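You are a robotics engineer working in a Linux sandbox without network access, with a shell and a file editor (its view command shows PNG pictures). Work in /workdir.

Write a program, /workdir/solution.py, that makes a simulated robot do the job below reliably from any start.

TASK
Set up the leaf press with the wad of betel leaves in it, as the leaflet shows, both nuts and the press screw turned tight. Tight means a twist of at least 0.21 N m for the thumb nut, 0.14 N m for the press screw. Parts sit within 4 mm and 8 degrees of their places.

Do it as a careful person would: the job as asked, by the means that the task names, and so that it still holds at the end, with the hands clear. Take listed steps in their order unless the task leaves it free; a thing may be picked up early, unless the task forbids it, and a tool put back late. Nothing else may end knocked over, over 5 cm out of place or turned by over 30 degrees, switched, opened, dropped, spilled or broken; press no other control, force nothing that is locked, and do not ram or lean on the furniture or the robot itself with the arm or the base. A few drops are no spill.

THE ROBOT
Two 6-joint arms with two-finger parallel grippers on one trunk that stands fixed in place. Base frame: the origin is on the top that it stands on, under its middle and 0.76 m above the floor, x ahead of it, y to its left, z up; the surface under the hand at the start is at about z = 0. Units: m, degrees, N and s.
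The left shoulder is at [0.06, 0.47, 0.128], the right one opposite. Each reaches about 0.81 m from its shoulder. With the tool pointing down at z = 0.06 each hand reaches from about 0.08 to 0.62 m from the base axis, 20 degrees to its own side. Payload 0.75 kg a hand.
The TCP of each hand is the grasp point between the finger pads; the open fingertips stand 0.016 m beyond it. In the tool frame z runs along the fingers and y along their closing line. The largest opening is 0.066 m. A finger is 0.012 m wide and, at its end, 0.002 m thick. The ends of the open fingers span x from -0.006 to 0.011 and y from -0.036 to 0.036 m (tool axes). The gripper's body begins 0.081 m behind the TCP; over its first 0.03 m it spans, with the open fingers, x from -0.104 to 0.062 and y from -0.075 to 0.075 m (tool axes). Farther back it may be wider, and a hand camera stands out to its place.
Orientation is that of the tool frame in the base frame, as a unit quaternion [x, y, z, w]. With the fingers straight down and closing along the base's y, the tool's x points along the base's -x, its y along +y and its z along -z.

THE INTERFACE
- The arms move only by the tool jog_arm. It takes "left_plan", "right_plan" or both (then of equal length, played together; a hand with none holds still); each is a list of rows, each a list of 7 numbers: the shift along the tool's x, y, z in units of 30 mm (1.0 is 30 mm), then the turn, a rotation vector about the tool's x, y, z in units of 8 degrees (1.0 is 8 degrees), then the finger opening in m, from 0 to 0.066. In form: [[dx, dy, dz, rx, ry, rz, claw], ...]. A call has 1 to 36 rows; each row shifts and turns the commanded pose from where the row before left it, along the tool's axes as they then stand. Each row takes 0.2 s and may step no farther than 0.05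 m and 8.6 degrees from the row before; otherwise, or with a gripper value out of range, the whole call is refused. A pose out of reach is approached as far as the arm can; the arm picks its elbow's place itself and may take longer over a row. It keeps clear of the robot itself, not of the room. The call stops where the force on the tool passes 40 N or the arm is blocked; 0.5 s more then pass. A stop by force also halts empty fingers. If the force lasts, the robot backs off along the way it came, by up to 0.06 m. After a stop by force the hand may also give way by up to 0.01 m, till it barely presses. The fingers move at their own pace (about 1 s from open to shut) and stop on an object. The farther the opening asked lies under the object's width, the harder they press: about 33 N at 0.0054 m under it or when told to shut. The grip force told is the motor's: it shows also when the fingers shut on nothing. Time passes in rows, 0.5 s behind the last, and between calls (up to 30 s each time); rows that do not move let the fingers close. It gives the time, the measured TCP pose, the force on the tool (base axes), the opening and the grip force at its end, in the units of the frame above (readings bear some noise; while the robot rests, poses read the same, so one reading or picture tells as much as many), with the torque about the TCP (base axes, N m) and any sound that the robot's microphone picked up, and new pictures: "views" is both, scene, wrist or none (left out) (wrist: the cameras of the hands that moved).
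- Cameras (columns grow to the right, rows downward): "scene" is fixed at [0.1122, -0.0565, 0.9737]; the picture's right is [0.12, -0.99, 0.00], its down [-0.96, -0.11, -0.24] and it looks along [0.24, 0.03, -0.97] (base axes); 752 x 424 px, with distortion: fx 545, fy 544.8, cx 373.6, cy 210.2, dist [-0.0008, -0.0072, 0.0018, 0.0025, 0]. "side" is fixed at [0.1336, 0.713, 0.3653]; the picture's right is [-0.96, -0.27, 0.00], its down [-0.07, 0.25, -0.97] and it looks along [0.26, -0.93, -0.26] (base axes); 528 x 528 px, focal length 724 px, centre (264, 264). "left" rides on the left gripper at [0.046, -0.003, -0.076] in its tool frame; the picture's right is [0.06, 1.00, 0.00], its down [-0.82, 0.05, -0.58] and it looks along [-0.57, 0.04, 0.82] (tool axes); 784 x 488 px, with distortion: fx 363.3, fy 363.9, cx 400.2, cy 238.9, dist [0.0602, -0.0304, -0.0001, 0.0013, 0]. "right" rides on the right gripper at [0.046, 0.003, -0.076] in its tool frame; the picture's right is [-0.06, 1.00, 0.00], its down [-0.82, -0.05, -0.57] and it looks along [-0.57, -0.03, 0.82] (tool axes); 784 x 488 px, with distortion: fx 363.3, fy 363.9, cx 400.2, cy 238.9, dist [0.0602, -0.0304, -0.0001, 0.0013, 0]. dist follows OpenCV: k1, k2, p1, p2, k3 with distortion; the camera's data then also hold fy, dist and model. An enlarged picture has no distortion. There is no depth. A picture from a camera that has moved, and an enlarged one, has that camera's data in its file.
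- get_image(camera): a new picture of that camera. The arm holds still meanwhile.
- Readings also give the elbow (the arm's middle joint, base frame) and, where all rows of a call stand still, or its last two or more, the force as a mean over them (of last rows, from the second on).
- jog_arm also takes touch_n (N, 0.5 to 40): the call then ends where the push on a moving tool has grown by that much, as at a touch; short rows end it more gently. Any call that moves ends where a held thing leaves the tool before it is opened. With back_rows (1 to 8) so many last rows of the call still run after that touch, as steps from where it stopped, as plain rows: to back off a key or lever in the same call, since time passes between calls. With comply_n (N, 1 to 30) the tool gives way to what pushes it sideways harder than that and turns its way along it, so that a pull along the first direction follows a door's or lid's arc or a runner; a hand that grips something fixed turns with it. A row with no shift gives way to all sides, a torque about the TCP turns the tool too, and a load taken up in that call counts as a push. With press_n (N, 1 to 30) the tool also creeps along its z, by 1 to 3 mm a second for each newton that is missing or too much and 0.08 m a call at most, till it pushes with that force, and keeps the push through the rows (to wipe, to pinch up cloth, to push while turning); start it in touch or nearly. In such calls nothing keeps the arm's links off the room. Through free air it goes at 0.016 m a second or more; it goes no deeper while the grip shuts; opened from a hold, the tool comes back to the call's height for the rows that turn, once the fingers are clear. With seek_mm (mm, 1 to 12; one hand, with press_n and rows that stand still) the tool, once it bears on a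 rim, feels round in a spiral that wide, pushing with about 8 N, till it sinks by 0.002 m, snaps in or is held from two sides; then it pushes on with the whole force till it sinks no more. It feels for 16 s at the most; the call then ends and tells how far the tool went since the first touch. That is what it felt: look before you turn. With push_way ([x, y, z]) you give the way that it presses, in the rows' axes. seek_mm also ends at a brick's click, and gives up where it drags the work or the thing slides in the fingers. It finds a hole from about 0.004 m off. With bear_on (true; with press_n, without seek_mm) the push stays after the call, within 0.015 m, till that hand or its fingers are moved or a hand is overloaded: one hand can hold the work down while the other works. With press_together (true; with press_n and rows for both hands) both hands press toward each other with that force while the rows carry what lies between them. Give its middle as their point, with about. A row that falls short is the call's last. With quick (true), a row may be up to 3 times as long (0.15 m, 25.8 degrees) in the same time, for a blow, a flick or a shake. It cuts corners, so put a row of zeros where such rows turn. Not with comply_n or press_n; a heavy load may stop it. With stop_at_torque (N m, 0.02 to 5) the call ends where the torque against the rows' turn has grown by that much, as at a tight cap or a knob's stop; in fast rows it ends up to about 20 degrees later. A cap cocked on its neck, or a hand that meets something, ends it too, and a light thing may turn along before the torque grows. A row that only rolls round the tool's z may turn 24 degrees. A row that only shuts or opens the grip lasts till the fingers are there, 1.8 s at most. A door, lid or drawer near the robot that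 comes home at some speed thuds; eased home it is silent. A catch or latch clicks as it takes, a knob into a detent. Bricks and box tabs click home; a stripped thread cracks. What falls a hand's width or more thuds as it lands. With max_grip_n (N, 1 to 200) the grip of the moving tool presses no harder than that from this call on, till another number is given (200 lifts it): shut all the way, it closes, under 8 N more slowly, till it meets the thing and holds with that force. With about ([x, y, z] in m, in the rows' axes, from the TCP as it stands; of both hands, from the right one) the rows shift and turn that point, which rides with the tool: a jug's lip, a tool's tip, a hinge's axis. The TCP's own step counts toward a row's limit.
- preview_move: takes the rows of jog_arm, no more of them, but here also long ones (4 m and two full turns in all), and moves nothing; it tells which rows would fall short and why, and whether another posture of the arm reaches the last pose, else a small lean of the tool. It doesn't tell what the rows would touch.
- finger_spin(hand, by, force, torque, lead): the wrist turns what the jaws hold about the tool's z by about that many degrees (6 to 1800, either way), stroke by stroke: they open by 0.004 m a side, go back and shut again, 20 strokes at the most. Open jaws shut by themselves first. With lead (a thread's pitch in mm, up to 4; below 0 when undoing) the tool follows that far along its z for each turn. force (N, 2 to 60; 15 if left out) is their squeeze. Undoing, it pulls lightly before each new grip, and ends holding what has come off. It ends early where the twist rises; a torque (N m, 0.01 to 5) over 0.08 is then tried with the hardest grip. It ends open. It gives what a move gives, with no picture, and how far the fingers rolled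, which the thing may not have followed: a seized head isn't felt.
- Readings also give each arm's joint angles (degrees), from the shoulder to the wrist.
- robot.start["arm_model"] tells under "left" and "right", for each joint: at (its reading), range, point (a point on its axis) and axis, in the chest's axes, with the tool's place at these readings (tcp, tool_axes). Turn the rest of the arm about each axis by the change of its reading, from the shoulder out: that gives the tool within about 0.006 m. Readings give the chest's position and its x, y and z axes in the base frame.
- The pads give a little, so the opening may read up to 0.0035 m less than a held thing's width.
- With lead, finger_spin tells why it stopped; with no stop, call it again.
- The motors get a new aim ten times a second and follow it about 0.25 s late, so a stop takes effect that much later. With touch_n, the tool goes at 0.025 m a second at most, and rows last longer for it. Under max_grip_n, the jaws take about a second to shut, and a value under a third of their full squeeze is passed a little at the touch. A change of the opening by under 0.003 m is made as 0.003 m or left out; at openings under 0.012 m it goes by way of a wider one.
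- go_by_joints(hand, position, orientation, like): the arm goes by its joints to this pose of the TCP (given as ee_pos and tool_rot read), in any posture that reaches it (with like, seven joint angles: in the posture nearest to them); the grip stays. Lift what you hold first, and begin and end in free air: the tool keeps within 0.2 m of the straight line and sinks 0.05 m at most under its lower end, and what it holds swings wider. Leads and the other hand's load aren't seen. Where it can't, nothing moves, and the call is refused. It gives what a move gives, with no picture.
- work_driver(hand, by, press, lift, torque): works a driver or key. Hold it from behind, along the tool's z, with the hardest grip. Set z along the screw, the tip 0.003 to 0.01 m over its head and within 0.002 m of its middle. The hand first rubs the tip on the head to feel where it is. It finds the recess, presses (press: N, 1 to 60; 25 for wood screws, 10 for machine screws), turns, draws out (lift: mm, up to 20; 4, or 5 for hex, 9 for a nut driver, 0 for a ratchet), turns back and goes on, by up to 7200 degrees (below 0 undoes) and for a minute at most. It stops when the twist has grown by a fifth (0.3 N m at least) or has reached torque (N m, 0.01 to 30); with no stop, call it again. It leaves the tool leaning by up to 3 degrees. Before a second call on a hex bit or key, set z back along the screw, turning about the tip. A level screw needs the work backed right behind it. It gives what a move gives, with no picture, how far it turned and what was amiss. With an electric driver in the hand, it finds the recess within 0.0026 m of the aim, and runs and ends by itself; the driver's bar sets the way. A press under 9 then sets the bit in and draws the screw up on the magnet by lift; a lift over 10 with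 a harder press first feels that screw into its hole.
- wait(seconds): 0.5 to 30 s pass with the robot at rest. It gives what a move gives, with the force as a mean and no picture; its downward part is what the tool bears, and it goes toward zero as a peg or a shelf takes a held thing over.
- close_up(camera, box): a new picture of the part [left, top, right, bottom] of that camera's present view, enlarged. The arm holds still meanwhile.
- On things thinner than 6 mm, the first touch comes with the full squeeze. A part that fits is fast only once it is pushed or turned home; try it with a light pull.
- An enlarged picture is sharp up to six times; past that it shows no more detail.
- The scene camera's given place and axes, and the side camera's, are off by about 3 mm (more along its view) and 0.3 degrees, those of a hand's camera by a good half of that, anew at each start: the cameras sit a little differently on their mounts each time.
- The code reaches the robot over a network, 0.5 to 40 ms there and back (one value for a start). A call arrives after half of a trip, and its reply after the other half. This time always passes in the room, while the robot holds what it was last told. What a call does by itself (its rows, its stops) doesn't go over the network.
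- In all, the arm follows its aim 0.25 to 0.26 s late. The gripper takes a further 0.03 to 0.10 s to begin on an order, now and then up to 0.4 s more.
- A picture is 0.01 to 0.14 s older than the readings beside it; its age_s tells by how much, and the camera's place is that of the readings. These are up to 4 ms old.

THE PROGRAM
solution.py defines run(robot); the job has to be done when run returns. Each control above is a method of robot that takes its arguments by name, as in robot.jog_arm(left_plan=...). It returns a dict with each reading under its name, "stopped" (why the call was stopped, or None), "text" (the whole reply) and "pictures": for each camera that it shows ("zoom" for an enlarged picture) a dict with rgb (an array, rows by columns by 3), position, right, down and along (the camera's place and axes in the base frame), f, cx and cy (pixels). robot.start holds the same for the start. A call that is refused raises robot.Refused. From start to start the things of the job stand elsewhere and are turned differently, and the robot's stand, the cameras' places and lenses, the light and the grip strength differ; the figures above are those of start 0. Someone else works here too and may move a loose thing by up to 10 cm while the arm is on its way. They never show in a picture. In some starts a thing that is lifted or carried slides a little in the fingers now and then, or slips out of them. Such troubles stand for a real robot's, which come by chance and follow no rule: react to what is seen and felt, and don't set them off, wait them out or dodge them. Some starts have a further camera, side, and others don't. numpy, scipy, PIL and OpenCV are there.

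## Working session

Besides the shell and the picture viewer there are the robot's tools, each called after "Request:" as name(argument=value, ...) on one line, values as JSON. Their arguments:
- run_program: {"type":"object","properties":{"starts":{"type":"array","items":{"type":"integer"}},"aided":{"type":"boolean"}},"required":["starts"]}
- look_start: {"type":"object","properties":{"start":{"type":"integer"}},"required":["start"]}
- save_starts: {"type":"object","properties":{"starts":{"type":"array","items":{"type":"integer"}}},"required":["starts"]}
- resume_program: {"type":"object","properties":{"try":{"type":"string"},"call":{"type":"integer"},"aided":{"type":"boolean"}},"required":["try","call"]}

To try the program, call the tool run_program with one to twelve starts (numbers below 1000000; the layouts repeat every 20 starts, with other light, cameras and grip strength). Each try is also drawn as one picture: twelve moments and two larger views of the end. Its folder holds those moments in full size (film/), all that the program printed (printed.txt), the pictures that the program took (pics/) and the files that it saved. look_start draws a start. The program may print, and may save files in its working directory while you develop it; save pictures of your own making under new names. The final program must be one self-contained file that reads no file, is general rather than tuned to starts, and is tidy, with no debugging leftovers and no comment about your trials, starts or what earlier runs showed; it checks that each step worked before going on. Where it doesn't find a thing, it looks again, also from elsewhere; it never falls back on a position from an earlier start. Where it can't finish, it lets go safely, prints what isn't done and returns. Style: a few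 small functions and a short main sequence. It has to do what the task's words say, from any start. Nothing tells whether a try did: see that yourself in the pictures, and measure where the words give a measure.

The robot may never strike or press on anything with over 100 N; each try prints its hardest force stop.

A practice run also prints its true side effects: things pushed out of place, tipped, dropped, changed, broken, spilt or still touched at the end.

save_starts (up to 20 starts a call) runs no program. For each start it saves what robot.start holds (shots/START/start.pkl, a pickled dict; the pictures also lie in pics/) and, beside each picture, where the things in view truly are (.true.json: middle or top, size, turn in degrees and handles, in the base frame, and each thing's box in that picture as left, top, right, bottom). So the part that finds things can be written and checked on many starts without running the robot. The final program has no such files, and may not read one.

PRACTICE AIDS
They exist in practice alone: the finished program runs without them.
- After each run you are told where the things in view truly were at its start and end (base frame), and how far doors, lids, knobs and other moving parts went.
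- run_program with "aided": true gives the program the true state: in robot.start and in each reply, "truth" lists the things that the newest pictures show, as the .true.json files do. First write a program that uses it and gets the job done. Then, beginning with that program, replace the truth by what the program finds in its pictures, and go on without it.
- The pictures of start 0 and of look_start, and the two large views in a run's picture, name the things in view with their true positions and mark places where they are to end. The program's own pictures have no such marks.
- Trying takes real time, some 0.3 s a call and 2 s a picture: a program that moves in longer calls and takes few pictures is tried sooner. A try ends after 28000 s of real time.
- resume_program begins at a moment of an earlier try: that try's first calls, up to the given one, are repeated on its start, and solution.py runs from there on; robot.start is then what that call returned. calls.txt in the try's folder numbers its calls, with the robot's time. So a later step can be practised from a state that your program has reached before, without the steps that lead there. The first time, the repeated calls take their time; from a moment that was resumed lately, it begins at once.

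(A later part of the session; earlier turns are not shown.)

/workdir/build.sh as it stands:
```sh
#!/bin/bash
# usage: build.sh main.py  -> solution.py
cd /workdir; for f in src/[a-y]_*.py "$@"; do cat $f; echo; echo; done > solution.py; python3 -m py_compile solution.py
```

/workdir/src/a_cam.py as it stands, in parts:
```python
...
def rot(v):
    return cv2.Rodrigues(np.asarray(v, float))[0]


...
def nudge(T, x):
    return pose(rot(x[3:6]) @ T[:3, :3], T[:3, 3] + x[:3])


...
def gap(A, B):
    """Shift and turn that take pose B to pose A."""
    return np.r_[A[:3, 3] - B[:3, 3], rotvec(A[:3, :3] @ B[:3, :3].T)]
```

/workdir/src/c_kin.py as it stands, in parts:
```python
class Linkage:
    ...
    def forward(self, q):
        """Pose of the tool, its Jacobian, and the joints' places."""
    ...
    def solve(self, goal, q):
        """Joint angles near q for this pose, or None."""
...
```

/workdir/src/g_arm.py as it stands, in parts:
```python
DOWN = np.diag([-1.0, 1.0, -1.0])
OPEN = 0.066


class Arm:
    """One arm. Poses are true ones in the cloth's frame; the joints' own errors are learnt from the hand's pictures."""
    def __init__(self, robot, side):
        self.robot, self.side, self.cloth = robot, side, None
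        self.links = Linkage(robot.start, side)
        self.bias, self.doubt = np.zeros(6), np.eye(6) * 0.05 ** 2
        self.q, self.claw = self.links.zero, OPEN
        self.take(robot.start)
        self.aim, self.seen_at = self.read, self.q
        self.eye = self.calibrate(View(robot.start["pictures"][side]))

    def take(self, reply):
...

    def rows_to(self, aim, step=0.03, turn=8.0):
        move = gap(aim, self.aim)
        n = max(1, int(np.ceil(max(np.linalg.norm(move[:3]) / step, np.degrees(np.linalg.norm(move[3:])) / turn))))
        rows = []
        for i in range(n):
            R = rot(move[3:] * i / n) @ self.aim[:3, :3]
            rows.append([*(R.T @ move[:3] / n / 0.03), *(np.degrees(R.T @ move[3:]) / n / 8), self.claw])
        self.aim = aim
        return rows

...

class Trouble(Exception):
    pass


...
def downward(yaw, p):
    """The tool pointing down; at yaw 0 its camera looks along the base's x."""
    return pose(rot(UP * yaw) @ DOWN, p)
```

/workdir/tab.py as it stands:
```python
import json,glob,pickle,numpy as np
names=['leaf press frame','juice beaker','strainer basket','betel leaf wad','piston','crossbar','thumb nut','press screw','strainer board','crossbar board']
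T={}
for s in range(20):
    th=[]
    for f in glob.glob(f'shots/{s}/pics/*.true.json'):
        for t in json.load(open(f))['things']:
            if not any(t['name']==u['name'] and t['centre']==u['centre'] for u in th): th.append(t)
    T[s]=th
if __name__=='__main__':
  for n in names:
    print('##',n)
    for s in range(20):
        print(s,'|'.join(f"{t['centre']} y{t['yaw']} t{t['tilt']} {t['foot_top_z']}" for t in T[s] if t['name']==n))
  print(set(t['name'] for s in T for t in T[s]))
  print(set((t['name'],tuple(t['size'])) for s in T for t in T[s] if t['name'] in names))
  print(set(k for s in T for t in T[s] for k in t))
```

```bash
cd /workdir && python3 tab.py | cut -c1-260; ls start0/pics; ls runs
```

```text
## leaf press frame
0 [0.325, -0.035, 0.072] y-57.0 t0 [0.0, 0.143]
1 [0.248, 0.055, 0.072] y-96.0 t0 [0.0, 0.143]
2 [0.342, -0.062, 0.072] y-102.0 t0 [0.0, 0.143]
3 [0.301, -0.004, 0.072] y-87.0 t0 [0.0, 0.143]
4 [0.265, -0.039, 0.072] y-61.0 t0 [0.0, 0.143]
5 [0.287, 0.01, 0.072] y-64.0 t0 [0.0, 0.143]
6 [0.299, 0.063, 0.072] y-82.0 t0 [0.0, 0.143]
7 [0.29, -0.015, 0.072] y-73.0 t0 [0.0, 0.143]
8 [0.29, 0.0, 0.072] y-76.0 t0 [0.0, 0.143]
9 [0.259, -0.1, 0.072] y-106.0 t0 [0.0, 0.143]
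10 [0.355, 0.048, 0.072] y-113.0 t0 [0.0, 0.143]
11 [0.35, 0.033, 0.072] y-88.0 t0 [0.0, 0.143]
12 [0.325, 0.062, 0.072] y-89.0 t0 [0.0, 0.143]
13 [0.277, -0.048, 0.072] y-97.0 t0 [0.0, 0.143]
14 [0.277, 0.015, 0.072] y-95.0 t0 [0.0, 0.143]
15 [0.289, 0.022, 0.072] y-99.0 t0 [0.0, 0.143]
16 [0.301, -0.105, 0.072] y-99.0 t0 [0.0, 0.143]
17 [0.296, -0.051, 0.072] y-112.0 t0 [0.0, 0.143]
18 [0.248, 0.052, 0.072] y-85.0 t0 [0.0, 0.143]
19 [0.25, -0.059, 0.072] y80.0 t0 [0.0, 0.143]
## juice beaker
0 [0.239, 0.132, 0.034] y110.0 t0 [0.008, 0.06]
1 [0.17, 0.271, 0.034] y-171.0 t0 [0.008, 0.06]
2 [0.246, 0.085, 0.032] y153.0 t14 [-0.003, 0.066]
3 [0.169, 0.159, 0.034] y-13.0 t0 [0.008, 0.06]
4 [0.173, 0.106, 0.034] y91.0 t0 [0.008, 0.06]
5 [0.132, 0.206, 0.032] y-82.0 t14 [-0.001, 0.065]
6 [0.187, 0.247, 0.034] y-89.0 t0 [0.008, 0.06]
7 [0.13, 0.216, 0.031] y-50.0 t13 [-0.003, 0.066]
8 [0.133, 0.204, 0.032] y126.0 t14 [-0.003, 0.067]
9 [0.152, 0.082, 0.034] y126.0 t0 [0.008, 0.06]
10 [0.18, 0.293, 0.031] y-166.0 t13 [-0.002, 0.065]
11 [0.213, 0.254, 0.034] y-66.0 t0 [0.008, 0.06]
12 [0.24, 0.25, 0.034] y-90.0 t0 [0.008, 0.06]
13 [0.131, 0.13, 0.031] y-77.0 t13 [-0.002, 0.065]
14 [0.151, 0.132, 0.031] y27.0 t12 [-0.003, 0.065]
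15 [0.177, 0.182, 0.034] y-139.0 t0 [0.008, 0.06]
16 [0.232, 0.09, 0.034] y-41.0 t0 [0.008, 0.06]
17 [0.189, 0.117, 0.034] y93.0 t0 [0.008, 0.06]
18 [0.167, 0.209, 0.034] y96.0 t0 [0.008, 0.06]
19 [0.249, 0.131, 0.034] y-86.0 t0 [0.008, 0.06]
## strainer basket
0 [0.321, 0.15, 0.033] y-89.0 t0 [0.008, 0.057]
1 [0.265, 0.208, 0.033] y-23.0 t0 [0.008, 0.057]
2 [0.33, 0.15, 0.033] y-90.0 t0 [0.008, 0.057]
3 [0.29, 0.196, 0.033] y-89.0 t0 [0.008, 0.057]
4 [0.258, 0.142, 0.033] y53.0 t0 [0.008, 0.057]
5 [0.28, 0.2, 0.033] y-90.0 t0 [0.008, 0.057]
6 [0.348, 0.233, 0.033] y-22.0 t0 [0.008, 0.057]
7 [0.248, 0.196, 0.033] y-30.0 t0 [0.008, 0.057]
8 [0.245, 0.164, 0.033] y103.0 t0 [0.008, 0.057]
9 [0.272, 0.035, 0.031] y6.0 t20 [-0.004, 0.065]
10 [0.33, 0.25, 0.033] y-90.0 t0 [0.008, 0.057]
11 [0.33, 0.25, 0.033] y-90.0 t0 [0.008, 0.057]
12 [0.342, 0.212, 0.033] y83.0 t0 [0.008, 0.057]
13 [0.25, 0.151, 0.033] y-5.0 t0 [0.008, 0.057]
14 [0.253, 0.195, 0.033] y-114.0 t0 [0.008, 0.057]
15 [0.278, 0.21, 0.033] y-102.0 t0 [0.008, 0.057]
16 [0.335, 0.036, 0.03] y83.0 t18 [-0.004, 0.064]
17 [0.296, 0.136, 0.033] y-89.0 t0 [0.008, 0.057]
18 [0.258, 0.244, 0.033] y-66.0 t0 [0.008, 0.057]
19 [0.343, 0.096, 0.033] y-29.0 t0 [0.008, 0.057]
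## betel leaf wad
0 [0.485, 0.178, 0.017] y10.0 t0 [0.008, 0.026]
1 [0.355, 0.25, 0.017] y-90.0 t0 [0.008, 0.026]
2 [0.498, 0.185, 0.017] y174.0 t0 [0.008, 0.026]
3 [0.381, 0.227, 0.017] y-175.0 t0 [0.008, 0.026]
4 [0.35, 0.109, 0.017] y-96.0 t0 [0.008, 0.026]
5 [0.211, 0.195, 0.017] y-138.0 t0 [0.008, 0.026]
6 [0.435, 0.19, 0.014] y-74.0 t23 [-0.002, 0.031]
7 [0.355, 0.2, 0.017] y-90.0 t0 [0.008, 0.026]
8 [0.355, 0.2, 0.017] y-90.0 t0 [0.008, 0.026]
9 [0.352, 0.069, 0.017] y24.0 t0 [0.008, 0.026]
10 [0.405, 0.25, 0.017] y-90.0 t0 [0.008, 0.026]
11 [0.403, 0.227, 0.017] y67.0 t0 [0.008, 0.026]
12 [0.425, 0.278, 0.017] y87.0 t0 [0.008, 0.026]
13 [0.348, 0.178, 0.017] y11.0 t0 [0.008, 0.026]
14 [0.355, 0.149, 0.017] y-11.0 t0 [0.008, 0.026]
15 [0.351, 0.171, 0.017] y139.0 t0 [0.008, 0.026]
16 [0.409, 0.074, 0.017] y31.0 t0 [0.008, 0.026]
17 [0.364, 0.12, 0.017] y173.0 t0 [0.008, 0.026]
18 [0.341, 0.202, 0.017] y-117.0 t0 [0.008, 0.026]
19 [0.428, 0.126, 0.017] y-14.0 t0 [0.008, 0.026]
## piston
0 [0.474, 0.084, 0.027] y63.0 t16 [-0.002, 0.056]
1 [0.44, 0.214, 0.03] y-7.0 t0 [0.008, 0.053]
2 [0.499, 0.125, 0.03] y-124.0 t0 [0.008, 0.053]
3 [0.421, 0.168, 0.03] y-72.0 t0 [0.008, 0.053]
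4 [0.418, 0.175, 0.03] y8.0 t0 [0.008, 0.053]
5 [0.44, 0.164, 0.03] y-1.0 t0 [0.008, 0.053]
6 [0.26, 0.235, 0.03] y-140.0 t0 [0.008, 0.053]
7 [0.447, 0.135, 0.027] y-108.0 t19 [-0.002, 0.057]
8 [0.432, 0.161, 0.03] y83.0 t0 [0.008, 0.053]
9 [0.418, 0.083, 0.03] y-115.0 t0 [0.008, 0.053]
10 [0.473, 0.209, 0.03] y-86.0 t0 [0.008, 0.053]
11 [0.472, 0.281, 0.03] y-90.0 t0 [0.008, 0.053]
12 [0.505, 0.238, 0.03] y-75.0 t0 [0.008, 0.053]
13 [0.435, 0.084, 0.027] y-151.0 t18 [-0.003, 0.057]
14 [0.425, 0.2, 0.03] y-90.0 t0 [0.008, 0.053]
15 [0.456, 0.173, 0.03] y-176.0 t0 [0.008, 0.053]
16 [0.354, 0.125, 0.03] y179.0 t0 [0.008, 0.053]
17 [0.44, 0.138, 0.03] y-89.0 t0 [0.008, 0.053]
18 [0.448, 0.243, 0.03] y119.0 t0 [0.008, 0.053]
19 [0.483, 0.146, 0.03] y-86.0 t0 [0.008, 0.053]
## crossbar
0 [0.201, -0.274, 0.019] y168.0 t9 [0.0, 0.038]
1 [0.248, -0.137, 0.015] y95.0 t0 [0.008, 0.022]
2 [0.285, -0.266, 0.025] y0.0 t0 [0.018, 0.032]
3 [0.235, -0.216, 0.025] y0.0 t0 [0.018, 0.032]
4 [0.199, -0.301, 0.015] y179.0 t39 [0.0, 0.03]
5 [0.236, -0.205, 0.025] y-5.0 t0 [0.018, 0.032]
6 [0.207, -0.148, 0.025] y-1.0 t0 [0.018, 0.032]
7 [0.192, -0.25, 0.02] y24.0 t37 [0.0, 0.04]
8 [0.427, -0.144, 0.015] y-79.0 t0 [0.008, 0.022]
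9 [0.183, -0.353, 0.013] y170.0 t12 [0.0, 0.025]
10 [0.289, -0.169, 0.025] y-1.0 t0 [0.018, 0.032]
11 [0.242, -0.158, 0.021] y78.0 t28 [0.008, 0.034]
12 [0.249, -0.135, 0.021] y-86.0 t27 [0.008, 0.034]
13 [0.204, -0.263, 0.025] y-2.0 t0 [0.018, 0.032]
14 [0.235, -0.216, 0.025] y0.0 t0 [0.018, 0.032]
15 [0.25, -0.18, 0.015] y-90.0 t0 [0.008, 0.022]
16 [0.205, -0.331, 0.019] y-10.0 t9 [0.0, 0.039]
17 [0.197, -0.296, 0.016] y0.0 t51 [0.0, 0.032]
18 [0.228, -0.169, 0.025] y3.0 t0 [0.018, 0.032]
19 [0.281, -0.261, 0.025] y-1.0 t0 [0.018, 0.032]
## thumb nut
0 [0.378, -0.257, 0.015] y36.0 t0 [0.008, 0.022]|[0.393, -0.191, 0.015] y-28.0 t0 [0.008, 0.022]
1 [0.346, -0.171, 0.015] y7.0 t0 [0.008, 0.022]|[0.401, -0.073, 0.01] y-13.0 t42 [-0.007, 0.028]
2 [0.186, -0.206, 0.008] y6.0 t11 [-0.001, 0.018]|[0.236, -0.186, 0.015] y-56.0 t0 [0.008, 0.022]
3 [0.263, -0.126, 0.008] y175.0 t11 [-0.001, 0.018]|[0.437, -0.183, 0.015] y-162.0 t0 [0.008, 0.022]
4 [0.136, -0.2, 0.008] y75.0 t11 [-0.002, 0.018]|[0.303, -0.227, 0.015] y-19.0 t0 [0.008, 0.022]
5 [0.196, -0.143, 0.015] y-95.0 t0 [0.008, 0.022]|[0.312, -0.139, 0.015] y158.0 t0 [0.008, 0.022]
6 [0.131, -0.102, 0.01] y-30.0 t42 [-0.007, 0.028]|[0.324, -0.081, 0.015] y161.0 t0 [0.008, 0.022]
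7 [0.168, -0.149, 0.015] y-171.0 t0 [0.008, 0.022]|[0.307, -0.156, 0.015] y2.0 t0 [0.008, 0.022]
8 [0.363, -0.228, 0.015] y-89.0 t0 [0.008, 0.022]|[0.232, -0.146, 0.015] y-179.0 t0 [0.008, 0.022]
9 [0.324, -0.309, 0.015] y-173.0 t0 [0.008, 0.022]|[0.248, -0.237, 0.015] y24.0 t0 [0.008, 0.022]
10 [0.262, -0.113, 0.015] y-177.0 t0 [0.008, 0.022]|[0.35, -0.109, 0.015] y22.0 t0 [0.008, 0.022]
11 [0.35, -0.098, 0.015] y-117.0 t0 [0.008, 0.022]|[0.301, -0.101, 0.015] y-94.0 t0 [0.008, 0.022]
12 [0.361, -0.074, 0.012] y-151.0 t47 [-0.008, 0.031]|[0.426, -0.172, 0.015] y-98.0 t0 [0.008, 0.022]
13 [0.182, -0.175, 0.011] y161.0 t50 [-0.007, 0.03]|[0.393, -0.264, 0.015] y-130.0 t0 [0.008, 0.022]
14 [0.317, -0.126, 0.008] y41.0 t10 [-0.002, 0.019]|[0.24, -0.166, 0.015] y-62.0 t0 [0.008, 0.022]
15 [0.323, -0.223, 0.015] y64.0 t0 [0.008, 0.022]|[0.31, -0.138, 0.015] y17.0 t0 [0.008, 0.022]
16 [0.267, -0.252, 0.015] y-15.0 t0 [0.008, 0.022]|[0.511, -0.248, 0.015] y-162.0 t0 [0.008, 0.022]
17 [0.154, -0.176, 0.008] y-31.0 t11 [-0.002, 0.019]|[0.438, -0.285, 0.015] y89.0 t0 [0.008, 0.022]
18 [0.179, -0.112, 0.015] y-87.0 t0 [0.008, 0.022]|[0.424, -0.115, 0.015] y84.0 t0 [0.008, 0.022]
19 [0.487, -0.281, 0.015] y50.0 t0 [0.008, 0.022]|[0.279, -0.188, 0.015] y114.0 t0 [0.008, 0.022]
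## press screw
0 [0.5, -0.254, 0.029] y112.0 t90 [0.001, 0.057]
1 [0.318, -0.087, 0.02] y-78.0 t85 [-0.004, 0.043]
2 [0.481, -0.183, 0.029] y23.0 t90 [0.008, 0.05]
3 [0.351, -0.145, 0.029] y126.0 t90 [0.008, 0.05]
4 [0.389, -0.273, 0.029] y-103.0 t90 [0.003, 0.055]
5 [0.427, -0.166, 0.029] y20.0 t90 [0.008, 0.05]
6 [0.445, -0.088, 0.029] y165.0 t90 [0.008, 0.05]
7 [0.443, -0.218, 0.029] y78.0 t90 [0.008, 0.05]
8 [0.31, -0.143, 0.029] y178.0 t90 [0.008, 0.05]
9 [0.422, -0.29, 0.029] y-73.0 t90 [0.005, 0.054]
10 [0.409, -0.107, 0.029] y-128.0 t90 [0.008, 0.05]
11 [0.464, -0.144, 0.029] y-29.0 t90 [0.008, 0.05]
12 [0.461, -0.094, 0.029] y-130.0 t90 [0.008, 0.05]
13 [0.312, -0.201, 0.029] y88.0 t90 [0.008, 0.05]
14 [0.434, -0.195, 0.029] y157.0 t90 [0.008, 0.05]
15 [0.381, -0.213, 0.029] y140.0 t90 [0.008, 0.05]
16 [0.404, -0.19, 0.031] y43.0 t180 [0.0, 0.062]
17 [0.34, -0.196, 0.029] y103.0 t90 [-0.001, 0.059]
18 [0.246, -0.07, 0.018] y146.0 t81 [-0.016, 0.052]
19 [0.398, -0.217, 0.029] y141.0 t90 [0.002, 0.057]
## strainer board
0 [0.346, 0.15, 0.004] y-89.0 t0 [0.0, 0.008]
1 [0.305, 0.25, 0.004] y-90.0 t0 [0.0, 0.008]
2 [0.355, 0.15, 0.004] y-90.0 t0 [0.0, 0.008]
3 [0.315, 0.196, 0.004] y-89.0 t0 [0.0, 0.008]
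4 [0.305, 0.15, 0.004] y-90.0 t0 [0.0, 0.008]
5 [0.305, 0.2, 0.004] y-90.0 t0 [0.0, 0.008]
6 [0.302, 0.248, 0.004] y-89.0 t0 [0.0, 0.008]
7 [0.305, 0.2, 0.004] y-90.0 t0 [0.0, 0.008]
8 [0.305, 0.2, 0.004] y-90.0 t0 [0.0, 0.008]
9 [0.303, 0.098, 0.004] y-88.0 t0 [0.0, 0.008]
10 [0.355, 0.25, 0.004] y-90.0 t0 [0.0, 0.008]
11 [0.355, 0.25, 0.004] y-90.0 t0 [0.0, 0.008]
12 [0.355, 0.25, 0.004] y-90.0 t0 [0.0, 0.008]
13 [0.305, 0.15, 0.004] y-90.0 t0 [0.0, 0.008]
14 [0.305, 0.2, 0.004] y-90.0 t0 [0.0, 0.008]
15 [0.305, 0.2, 0.004] y-90.0 t0 [0.0, 0.008]
16 [0.358, 0.099, 0.004] y-90.0 t0 [0.0, 0.008]
17 [0.32, 0.136, 0.004] y-89.0 t0 [0.0, 0.008]
18 [0.308, 0.237, 0.004] y-94.0 t0 [0.0, 0.008]
19 [0.364, 0.138, 0.004] y-86.0 t0 [0.0, 0.008]
## crossbar board
0 [0.355, -0.238, 0.017] y-90.0 t0 [0.0, 0.034]
1 [0.305, -0.132, 0.017] y-91.0 t0 [0.0, 0.034]
2 [0.355, -0.238, 0.017] y-90.0 t0 [0.0, 0.034]
3 [0.305, -0.188, 0.017] y-90.0 t0 [0.0, 0.034]
4 [0.305, -0.238, 0.017] y-90.0 t0 [0.0, 0.034]
5 [0.308, -0.183, 0.017] y-95.0 t0 [0.0, 0.034]
6 [0.309, -0.127, 0.017] y-91.0 t0 [0.0, 0.034]
7 [0.304, -0.188, 0.017] y-89.0 t0 [0.0, 0.034]
8 [0.299, -0.177, 0.017] y-93.0 t0 [0.0, 0.034]
9 [0.296, -0.291, 0.017] y-91.0 t0 [0.0, 0.034]
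10 [0.359, -0.142, 0.017] y-91.0 t0 [0.0, 0.034]
11 [0.338, -0.134, 0.017] y-94.0 t0 [0.0, 0.034]
12 [0.346, -0.133, 0.017] y-89.0 t0 [0.0, 0.034]
13 [0.274, -0.237, 0.017] y-92.0 t0 [0.0, 0.034]
14 [0.305, -0.188, 0.017] y-90.0 t0 [0.0, 0.034]
15 [0.305, -0.188, 0.017] y-90.0 t0 [0.0, 0.034]
16 [0.355, -0.288, 0.017] y-90.0 t0 [0.0, 0.034]
17 [0.305, -0.238, 0.017] y-90.0 t0 [0.0, 0.034]
18 [0.296, -0.137, 0.017] y-87.0 t0 [0.0, 0.034]
19 [0.351, -0.234, 0.017] y-91.0 t0 [0.0, 0.034]
{'betel leaf wad', 'juice beaker', 'steel cup of rock sugar', 'thumb nut', 'leaflet', 'crossbar', 'piston', 'press screw', 'steel cup of cardamom pods', 'crossbar board', 'lid', 'strainer board', 'strainer basket', 'honey jar', 'fresh betel leaf', 'leaf press 
{('strainer basket', (0.062, 0.062, 0.049)), ('thumb nut', (0.028, 0.028, 0.014)), ('strainer board', (0.105, 0.32, 0.008)), ('crossbar board', (0.105, 0.32, 0.034)), ('betel leaf wad', (0.034, 0.033, 0.018)), ('piston', (0.041, 0.041, 0.044)), ('juice beaker'
{'box', 'top_z', 'own_corners', 'name', 'lies_open', 'yaw', 'centre', 'foot_top_z', 'corners', 'size', 'tilt'}
000_left.json
000_left.png
000_right.json
000_right.png
000_scene.json
000_scene.png
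000_side.json
000_side.png
002_start3
003_start0
003_start8
004_start0
005_start0
006_start20
006_start21
006_start22
006_start23
006_start24
006_start25
006_start26
006_start27
006_start28
006_start29
```

View /workdir/start0/pics/000_scene.png

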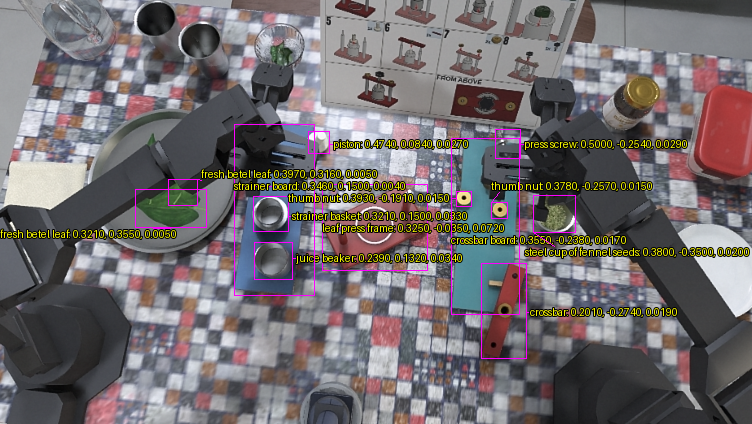

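View /workdir/start0/pics/000_side.png

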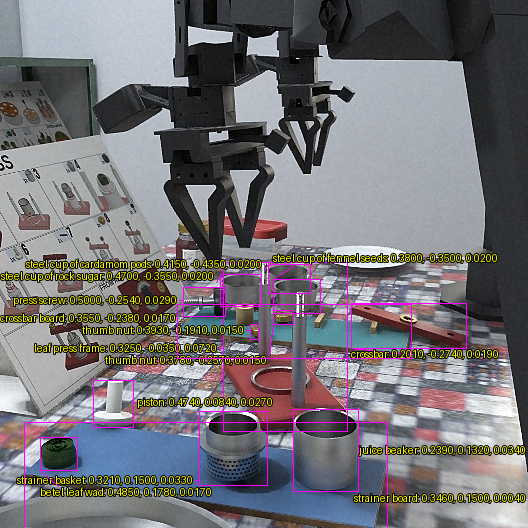

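```bash
cd /workdir && python3 - <<'E'
import re
s=open('src/g_arm.py').read()
a=s.index('    def rows_to'); b=s.index('class Trouble')
new='''    def rows_to(self, aim, step=0.045, turn=8.0):
        move = gap(aim, self.aim)
        n = max(1, int(np.ceil(max(np.linalg.norm(move[:3]) / step, np.degrees(np.linalg.norm(move[3:])) / turn))))
        rows = []
        for i in range(n):
            R = rot(move[3:] * i / n) @ self.aim[:3, :3]
            rows.append([*(R.T @ move[:3] / n / 0.03), *(np.degrees(R.T @ move[3:]) / n / 8), self.claw])
        self.aim = aim
        return rows

    def play(self, rows, **options):
        """Runs the rows; False where the robot stopped them."""
        for i in range(0, len(rows), 36):
            plan = [[float(v) for v in row] for row in rows[i:i + 36]]
            if self.take(self.robot.jog_arm(**{self.side + "_plan": plan}, **options))["stopped"]:
                self.aim = self.read
                return False
        return True

    def still(self, n):
        return [[0] * 6 + [self.claw]] * n

    def follow(self, path, rest=1, learn=True, **options):
        """Goes through these true joint angles. Each joint's aim leads it by what its friction holds back."""
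        at, lead, rows = self.q, self.links.solve(self.aim, self.q) - self.q, []
        way = np.zeros(6, int)
        for q in np.asarray(path) - self.bias:
            moves = abs(q - at) > SLACK
            way = np.where(moves, np.sign(q - at), way).astype(int)
            lead = np.where(way > 0, self.lead[1], np.where(way < 0, self.lead[0], lead))
            at = np.where(moves, q, at)
            rows += self.rows_to(self.links.forward(at + lead)[0])
        done = self.play(rows + self.still(rest), **options)
        if done and learn:
            left = np.clip(at + lead - self.q, -2 * LEAD.max(axis=0) + LEAD[0], 2 * LEAD.max(axis=0) + LEAD[1])
            self.lead = np.where([way < 0, way > 0], left, self.lead)
        return done

    def line(self, goal, step=0.02):
        """Joint angles along the straight way to goal; None where it leaves the arm's reach."""
        start, q, path = self.tool, self.q + self.bias, []
        move = gap(goal, start)
        n = int(max(np.linalg.norm(move[:3]) / step, np.linalg.norm(move[3:]) / (5 * step))) + 1
        for i in range(1, n + 1):
            q = self.links.solve(nudge(start, move * i / n), q)
            if q is None:
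                raise Trouble("a pose is out of reach")
            path.append(q)
        return path

    def go(self, goal, step=0.02, within=0.0005, tries=4):
        for _ in range(tries):
            if not self.follow(self.line(goal, step)):
                return False
            miss = gap(goal, self.tool)
            if np.linalg.norm(miss * (1, 1, 0.5, 0.05, 0.05, 0.05)) < within:
                break
        return True


'''
s=s[:a]+new+s[b:]
s=s.replace('OPEN = 0.066\n','OPEN = 0.066\nLEAD = np.radians([[-0.35, -1.2, -0.4, -0.2, -0.4, -0.4], [0.35, 0.4, 1.3, 0.2, 0.4, 0.4]])\nSLACK = np.radians([0.015, 0.02, 0.02, 0.04, 0.04, 0.15])\n')
s=s.replace("self.q, self.claw = self.links.zero, OPEN","self.q, self.claw, self.lead = self.links.zero, OPEN, LEAD")
open('src/g_arm.py','w').write(s)
E
cat > exp/servo.py <<'E'
import pickle
LOG=open('log.txt','w')
def log(*a): print(*a,file=LOG,flush=True)
np.set_printoptions(suppress=True,precision=2,linewidth=200,floatmode='fixed',sign=' ')
def off(a): return np.degrees(a.links.solve(a.aim,a.q)-a.q)
def run(robot):
    L=Arm(robot,'left')
    log('limits',np.degrees(L.links.limits))
    rng=np.random.default_rng(0)
    def go(goal,step=.02,n=4):
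        for i in range(n):
            L.follow(L.line(goal,step))
            m=gap(goal,L.tool); log('  ',i,m[:3]*1000,np.degrees(m[3:]),'off',off(L),'t',round(L.reply['clock'],1))
    for k,(x,y) in enumerate([(.3,.1),(.25,.3),(.3,-.02),(.42,.22)]):
        yaw=rng.uniform(-1,1)
        log('hover',x,y); go(downward(yaw,[x,y,.2]),n=3)
        for z in (.19,.18,.175):
            log(' down',z); go(downward(yaw,[x,y,z]),.005,n=1 if z>.175 else 2)
        log(' side'); go(downward(yaw,[x+.001,y-.001,.175]),n=3)
        r=L.take(robot.wait(seconds=3)); log('  waited',gap(downward(yaw,[x+.001,y-.001,.175]),L.tool)[:3]*1000)
    log('lead',np.degrees(L.lead))
    # aim after other calls
    g=downward(0,[.2,.36,.1]); go(g,n=2)
    def probe(tag):
        log(tag,'read',L.read[:3,3]*1000,'aim',L.aim[:3,3]*1000,'F',L.force,L.reply['text'][:200].replace('\n',' | '))
        L.play(L.still(3)); log('  after zero rows',L.read[:3,3]*1000, 'off',off(L))
        a=L.aim.copy()
        for d in (.02,-.02):
            L.play(L.rows_to(nudge(a,np.array([0,d,.03+d,0,0,0])))+L.still(2)); log('  moved',d,'off',off(L), (L.aim-L.read)[:3,3]*1000)
    probe('plain')
    go(g,n=2)
    old=L.aim.copy()
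    L.take(robot.finger_spin(hand='left',by=90,force=5)); log('old aim',old[:3,3]*1000, 'turn',np.degrees(gap(L.read,old)[3:])); L.aim=L.read; probe('spin')
    q=Rotation.from_matrix(g[:3,:3]).as_quat()
    L.take(robot.go_by_joints(hand='left',position=[float(v) for v in g[:3,3]],orientation=[float(v) for v in q])); L.aim=g; probe('joints')
    go(downward(0,[.2,.15,.1]),n=1)
    pickle.dump(robot.start['arm_model'],open('model.pkl','wb'))
    for x in np.arange(.40,.46,.01):
        goal=downward(0,[x,.05,.2]); keep=L.aim.copy(); rows=L.rows_to(goal); L.aim=keep
        r=robot.preview_move(left_plan=[[float(v) for v in w] for w in rows]); q=L.links.solve(goal,L.q)
        log('reach',round(x,3),round(np.hypot(x-.06,.42),4),None if q is None else np.degrees(q),r['text'][:150].replace('\n',' | '))
E
./build.sh exp/servo.py
```

```text
(no output)
```

Request:
run_program(starts=[23])

```text
start 23: the program crashed; ended at 30 s after 22 calls; force stops 0; side effects: none; picture: runs/007_start23/film.png
truly, at the start (base frame, m): leaf press frame middle [0.301, -0.004, 0.072], turned -87.0 degrees; juice beaker middle [0.169, 0.159, 0.034], turned -13.0 degrees; strainer basket middle [0.29, 0.196, 0.033], turned -89.0 degrees; betel leaf wad middle [0.381, 0.227, 0.017], turned -175.0 degrees; piston middle [0.421, 0.168, 0.03], turned -72.0 degrees; crossbar middle [0.235, -0.216, 0.025], turned 0.0 degrees; thumb nut middle [0.263, -0.126, 0.008], turned 175.0 degrees; thumb nut middle [0.437, -0.183, 0.015], turned -162.0 degrees; press screw middle [0.351, -0.145, 0.029], turned 126.0 degrees; strainer board middle [0.315, 0.196, 0.004], turned -89.0 degrees; crossbar board middle [0.305, -0.188, 0.017], turned -90.0 degrees; steel cup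 of fennel seeds middle [0.33, -0.3, 0.02], turned -90.0 degrees; fresh betel leaf middle [0.347, 0.366, 0.005], its own corners [[0.309, 0.405, 0.005], [0.295, 0.356, 0.006], [0.352, 0.34, 0.005], [0.366, 0.387, 0.004]], 100% lying open; steel cup of rock sugar middle [0.42, -0.305, 0.02], turned -90.0 degrees; fresh betel leaf middle [0.271, 0.405, 0.005], its own corners [[0.247, 0.348, 0.004], [0.305, 0.354, 0.005], [0.275, 0.47, 0.004], [0.271, 0.47, 0.004]], 100% lying open; steel thali middle [0.32, 0.41, 0.012], turned -90.0 degrees
truly, at the end (base frame, m): leaf press frame middle [0.301, -0.004, 0.072], turned -87.0 degrees; juice beaker middle [0.169, 0.159, 0.034], turned -13.0 degrees; strainer basket middle [0.29, 0.196, 0.033], turned -89.0 degrees; betel leaf wad middle [0.381, 0.227, 0.017], turned -175.0 degrees; piston middle [0.421, 0.168, 0.03], turned -72.0 degrees; crossbar middle [0.235, -0.216, 0.025], turned 0.0 degrees; thumb nut middle [0.263, -0.126, 0.008], turned 175.0 degrees; thumb nut middle [0.437, -0.183, 0.015], turned -162.0 degrees; press screw middle [0.351, -0.145, 0.029], turned 126.0 degrees; fresh betel leaf middle [0.271, 0.405, 0.005], its own corners [[0.247, 0.348, 0.004], [0.305, 0.354, 0.005], [0.275, 0.47, 0.004], [0.271, 0.47, 0.004]], 100% lying open; fresh betel leaf middle [0.347, 0.366, 0.005], its own corners [[0.309, 0.405, 0.005], [0.295, 0.356, 0.006], [0.352, 0.34, 0.005], [0.366, 0.387, 0.004]], 100% lying open; steel thali middle [0.32, 0.41, 0.012], turned -90.0 degrees; strainer board middle [0.315, 0.196, 0.004], turned -89.0 degrees; crossbar board middle [0.305, -0.188, 0.017], turned -90.0 degrees; fresh betel leaf middle [0.349, 0.444, 0.005], its own corners [[0.291, 0.461, 0.004], [0.306, 0.402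, 0.006], [0.362, 0.412, 0.005], [0.345, 0.479, 0.004]], 100% lying open; steel cup of fennel seeds middle [0.33, -0.3, 0.02], turned -90.0 degrees
Traceback (most recent call last):
  File "solution.py", line 555, in run
    log('hover',x,y); go(downward(yaw,[x,y,.2]),n=3)
                      ~~^^^^^^^^^^^^^^^^^^^^^^^^^^^^
  File "solution.py", line 551, in go
    L.follow(L.line(goal,step))
             ~~~~~~^^^^^^^^^^^
  File "solution.py", line 505, in line
    raise Trouble("a pose is out of reach")
<run_path>.Trouble: a pose is out of reach
```

```bash
cd /workdir && cat runs/007_start23/log.txt
```

```text
limits [[-175.00 -104.00    2.00 -175.00 -105.00 -175.00]
 [ 175.00   70.00  178.00  175.00  126.00  175.00]]
hover 0.3 0.1
   0 [ 1.60  0.10  4.20] [-0.16  0.32  0.07] off [ 0.00  0.59 -1.48  0.16  0.52  0.12] t 2.3
   1 [-0.90  1.90 -0.60] [ 0.08  0.24  0.07] off [-0.46  0.29 -0.93  0.36  0.35 -0.44] t 3.2
   2 [ 1.40 -4.50  3.80] [-0.86 -0.47 -0.18] off [-0.33 -0.97  0.23  0.44  0.39 -0.45] t 4.1
 down 0.19
   0 [-0.50  0.20 -0.70] [-0.20 -0.26 -0.05] off [ 0.10 -0.02  0.82  0.33 -0.20 -0.35] t 5.2
 down 0.18
   0 [-0.10 -0.80  2.90] [-0.21 -0.14 -0.05] off [ 0.17 -1.07  0.41  0.19  0.05 -0.37] t 6.5
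 down 0.175
   0 [-0.00 -0.50 -1.00] [-0.11 -0.02  0.07] off [ 0.18 -1.04  0.56  0.25 -0.23 -0.32] t 7.5
   1 [ 0.40 -0.60  2.40] [-0.10 -0.13  0.29] off [ 0.19 -0.02  0.11  0.27  0.08 -0.07] t 8.4
 side
   0 [ 0.60 -0.10 -4.00] [ 0.10  0.13  0.29] off [ 0.12  0.23 -0.54  0.25 -0.15  0.32] t 9.3
   1 [-0.30 -0.50 -1.70] [ 0.21  0.14 -0.18] off [-0.26  0.49  0.05  0.28  0.13  0.21] t 10.2
   2 [-0.50  0.30  1.20] [-0.00 -0.00 -0.18] off [ 0.21  0.36 -0.58  0.27  0.02  0.18] t 11.1
  waited [-1.20  0.80  1.40]
hover 0.25 0.3
   0 [ 0.70  0.40 -4.40] [ 1.02  0.82 -0.03] off [-0.27 -0.05  0.04  0.03  0.32 -0.46] t 17.6
   1 [ 0.90 -0.60 -1.00] [ 0.50  0.12 -0.03] off [-0.06  0.87 -0.19 -0.05  0.48 -0.24] t 18.5
   2 [ 0.60 -1.00  1.20] [-0.16 -0.20 -0.14] off [ 0.30  0.89 -0.83 -0.06  0.45  0.15] t 19.4
 down 0.19
   0 [ 0.30 -0.00 -0.00] [-0.03 -0.11 -0.14] off [ 0.30  0.87  0.06 -0.10  0.04  0.07] t 20.5
 down 0.18
   0 [-0.20  0.70 -0.50] [-0.05 -0.22 -0.14] off [ 0.30  0.63  0.36 -0.17 -0.23  0.09] t 21.9
 down 0.175
   0 [-0.40  0.30  0.50] [ 0.05  0.22 -0.03] off [ 0.22 -0.03  0.25 -0.06  0.07  0.08] t 23.0
   1 [-0.00 -0.30  1.10] [-0.11  0.03 -0.03] off [-0.30  0.59 -1.01  0.14  0.61  0.13] t 23.9
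 side
   0 [-0.70 -0.30 -0.70] [ 0.03  0.11 -0.14] off [-0.18  0.62 -0.90  0.19  0.57  0.15] t 24.8
   1 [ 0.70 -0.00 -0.10] [-0.05 -0.22 -0.14] off [ 0.28  0.59  0.30  0.08  0.40  0.05] t 25.7
   2 [-0.10 -1.10  1.00] [-0.11  0.03 -0.25] off [-0.18  0.02  0.06  0.04  0.20  0.04] t 26.6
  waited [ 0.20 -1.40  1.30]
hover 0.3 -0.02
```

```bash
cd /workdir && cat > exp/servo2.py <<'E'
import pickle
LOG=open('log.txt','w')
def log(*a): print(*a,file=LOG,flush=True)
np.set_printoptions(suppress=True,precision=2,linewidth=200,floatmode='fixed',sign=' ')
def off(a): return np.degrees(a.links.solve(a.aim,a.q)-a.q)
def run(robot):
    L=Arm(robot,'left')
    L.follow(L.line(downward(.3,[.3,.05,.19])),rest=3)
    q0=L.links.solve(L.aim,L.q)
    def cmd(dq,rest=0,n=1):
        a=L.links.solve(L.aim,L.q); b=q0+np.radians(dq); rows=[]
        for i in range(1,n+1): rows+=L.rows_to(L.links.forward(a+(b-a)*i/n)[0])
        L.play(rows+L.still(rest)); log(np.array(dq,float),'read',np.degrees(L.q-q0),'off',off(L),'F',L.force)
    S=np.array([1,1,1,1,1,1.])
    log('stairs')
    for v in list(np.arange(0,2.01,.2))+list(np.arange(1.8,-2.01,-.2))+list(np.arange(-1.8,0.01,.2)): cmd(S*v*np.array([.6,-1,1,.6,.6,.6]))
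    log('single J2')
    for v in list(np.arange(0,2.01,.25))+list(np.arange(1.75,-1.01,-.25)): cmd(np.array([0,-1,0,0,0,0])*v)
    log('slow ramps')
    for v in (2,-2,2,-2): 
        cmd(S*v*np.array([.6,-1,1,.6,.6,.6]),n=16); cmd(S*v*np.array([.6,-1,1,.6,.6,.6]),rest=8)
    log('fast')
    for v in (2,-2,2,-2): 
        cmd(S*v*np.array([.6,-1,1,.6,.6,.6]),n=2); cmd(S*v*np.array([.6,-1,1,.6,.6,.6]),rest=8)
    def go(goal,step=.02,n=4):
        for i in range(n):
            L.follow(L.line(goal,step),learn=False)
    g=downward(0,[.2,.36,.1]); go(downward(0,[.2,.36,.19]),n=1); go(g,n=1)
    def probe(tag):
        log(tag,'read',L.read[:3,3]*1000,'aim',L.aim[:3,3]*1000,'F',L.force,L.reply['text'][:200].replace('\n',' | '))
        L.play(L.still(3)); log('  after zero rows',L.read[:3,3]*1000, 'off',off(L))
        a=L.aim.copy()
        for d in (.02,-.02):
            L.play(L.rows_to(nudge(a,np.array([0,d,.03+d,0,0,0])),step=.005)+L.still(2)); log('  moved',d,'off',off(L), (L.aim-L.read)[:3,3]*1000)
    probe('plain')
    go(g,n=1)
    old=L.aim.copy();log('before',L.read[:3,3]*1000)
    L.take(robot.finger_spin(hand='left',by=90,force=5)); log('old aim',old[:3,3]*1000, 'turn',np.degrees(gap(L.read,old)[3:])); L.aim=L.read; probe('spin')
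    q=Rotation.from_matrix(g[:3,:3]).as_quat()
    L.take(robot.go_by_joints(hand='left',position=[float(v) for v in g[:3,3]],orientation=[float(v) for v in q])); L.aim=g; probe('joints')
    go(downward(0,[.2,.15,.1]),n=1)
    pickle.dump(robot.start['arm_model'],open('model.pkl','wb'))
    for x in np.arange(.37,.43,.01):
        goal=downward(0,[x,.05,.2]); keep=L.aim.copy(); rows=L.rows_to(goal); L.aim=keep
        r=robot.preview_move(left_plan=[[float(v) for v in w] for w in rows]); q=L.links.solve(goal,L.q)
        log('reach',round(x,3),round(np.hypot(x-.06,.42),4),None if q is None else np.degrees(q),r['text'][:150].replace('\n',' | '))
E
./build.sh exp/servo2.py
```

```text
(no output)
```

Request:
run_program(starts=[23])

```text
start 23: the program ran to its end; ended at 125 s after 100 calls; force stops 0; side effects: none; picture: runs/008_start23/film.png
truly, at the start (base frame, m): leaf press frame middle [0.301, -0.004, 0.072], turned -87.0 degrees; juice beaker middle [0.169, 0.159, 0.034], turned -13.0 degrees; strainer basket middle [0.29, 0.196, 0.033], turned -89.0 degrees; betel leaf wad middle [0.381, 0.227, 0.017], turned -175.0 degrees; piston middle [0.421, 0.168, 0.03], turned -72.0 degrees; crossbar middle [0.235, -0.216, 0.025], turned 0.0 degrees; thumb nut middle [0.263, -0.126, 0.008], turned 175.0 degrees; thumb nut middle [0.437, -0.183, 0.015], turned -162.0 degrees; press screw middle [0.351, -0.145, 0.029], turned 126.0 degrees; strainer board middle [0.315, 0.196, 0.004], turned -89.0 degrees; crossbar board middle [0.305, -0.188, 0.017], turned -90.0 degrees; steel cup of fennel seeds middle [0.33, -0.3, 0.02], turned -90.0 degrees; fresh betel leaf middle [0.347, 0.366, 0.005], its own corners [[0.309, 0.405, 0.005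], [0.295, 0.356, 0.006], [0.352, 0.34, 0.005], [0.366, 0.387, 0.004]], 100% lying open; steel cup of rock sugar middle [0.42, -0.305, 0.02], turned -90.0 degrees; fresh betel leaf middle [0.271, 0.405, 0.005], its own corners [[0.247, 0.348, 0.004], [0.305, 0.354, 0.005], [0.275, 0.47, 0.004], [0.271, 0.47, 0.004]], 100% lying open; steel thali middle [0.32, 0.41, 0.012], turned -90.0 degrees
truly, at the end (base frame, m): leaf press frame middle [0.301, -0.004, 0.072], turned -87.0 degrees; juice beaker middle [0.169, 0.159, 0.034], turned -13.0 degrees; strainer basket middle [0.29, 0.196, 0.033], turned -89.0 degrees; betel leaf wad middle [0.381, 0.227, 0.017], turned -175.0 degrees; piston middle [0.421, 0.168, 0.03], turned -72.0 degrees; crossbar middle [0.235, -0.216, 0.025], turned 0.0 degrees; thumb nut middle [0.263, -0.126, 0.008], turned 175.0 degrees; thumb nut middle [0.437, -0.183, 0.015], turned -162.0 degrees; press screw middle [0.351, -0.145, 0.029], turned 126.0 degrees; strainer board middle [0.315, 0.196, 0.004], turned -89.0 degrees; crossbar board middle [0.305, -0.188, 0.017], turned -90.0 degrees; fresh betel leaf middle [0.271, 0.405, 0.005], its own corners [[0.247, 0.348, 0.004], [0.305, 0.354, 0.005], [0.275, 0.47, 0.004], [0.271, 0.47, 0.004]], 100% lying open; fresh betel leaf middle [0.347, 0.366, 0.005], its own corners [[0.309, 0.405, 0.005], [0.295, 0.356, 0.006], [0.352, 0.34, 0.005], [0.366, 0.387, 0.004]], 100% lying open; steel cup of fennel seeds middle [0.33, -0.3, 0.02], turned -90.0 degrees; steel cup of rock sugar middle [0.42, -0.305, 0.02], turned -90.0 degrees; steel thali middle [0.32, 0.41, 0.012], turned -90.0 degrees
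```

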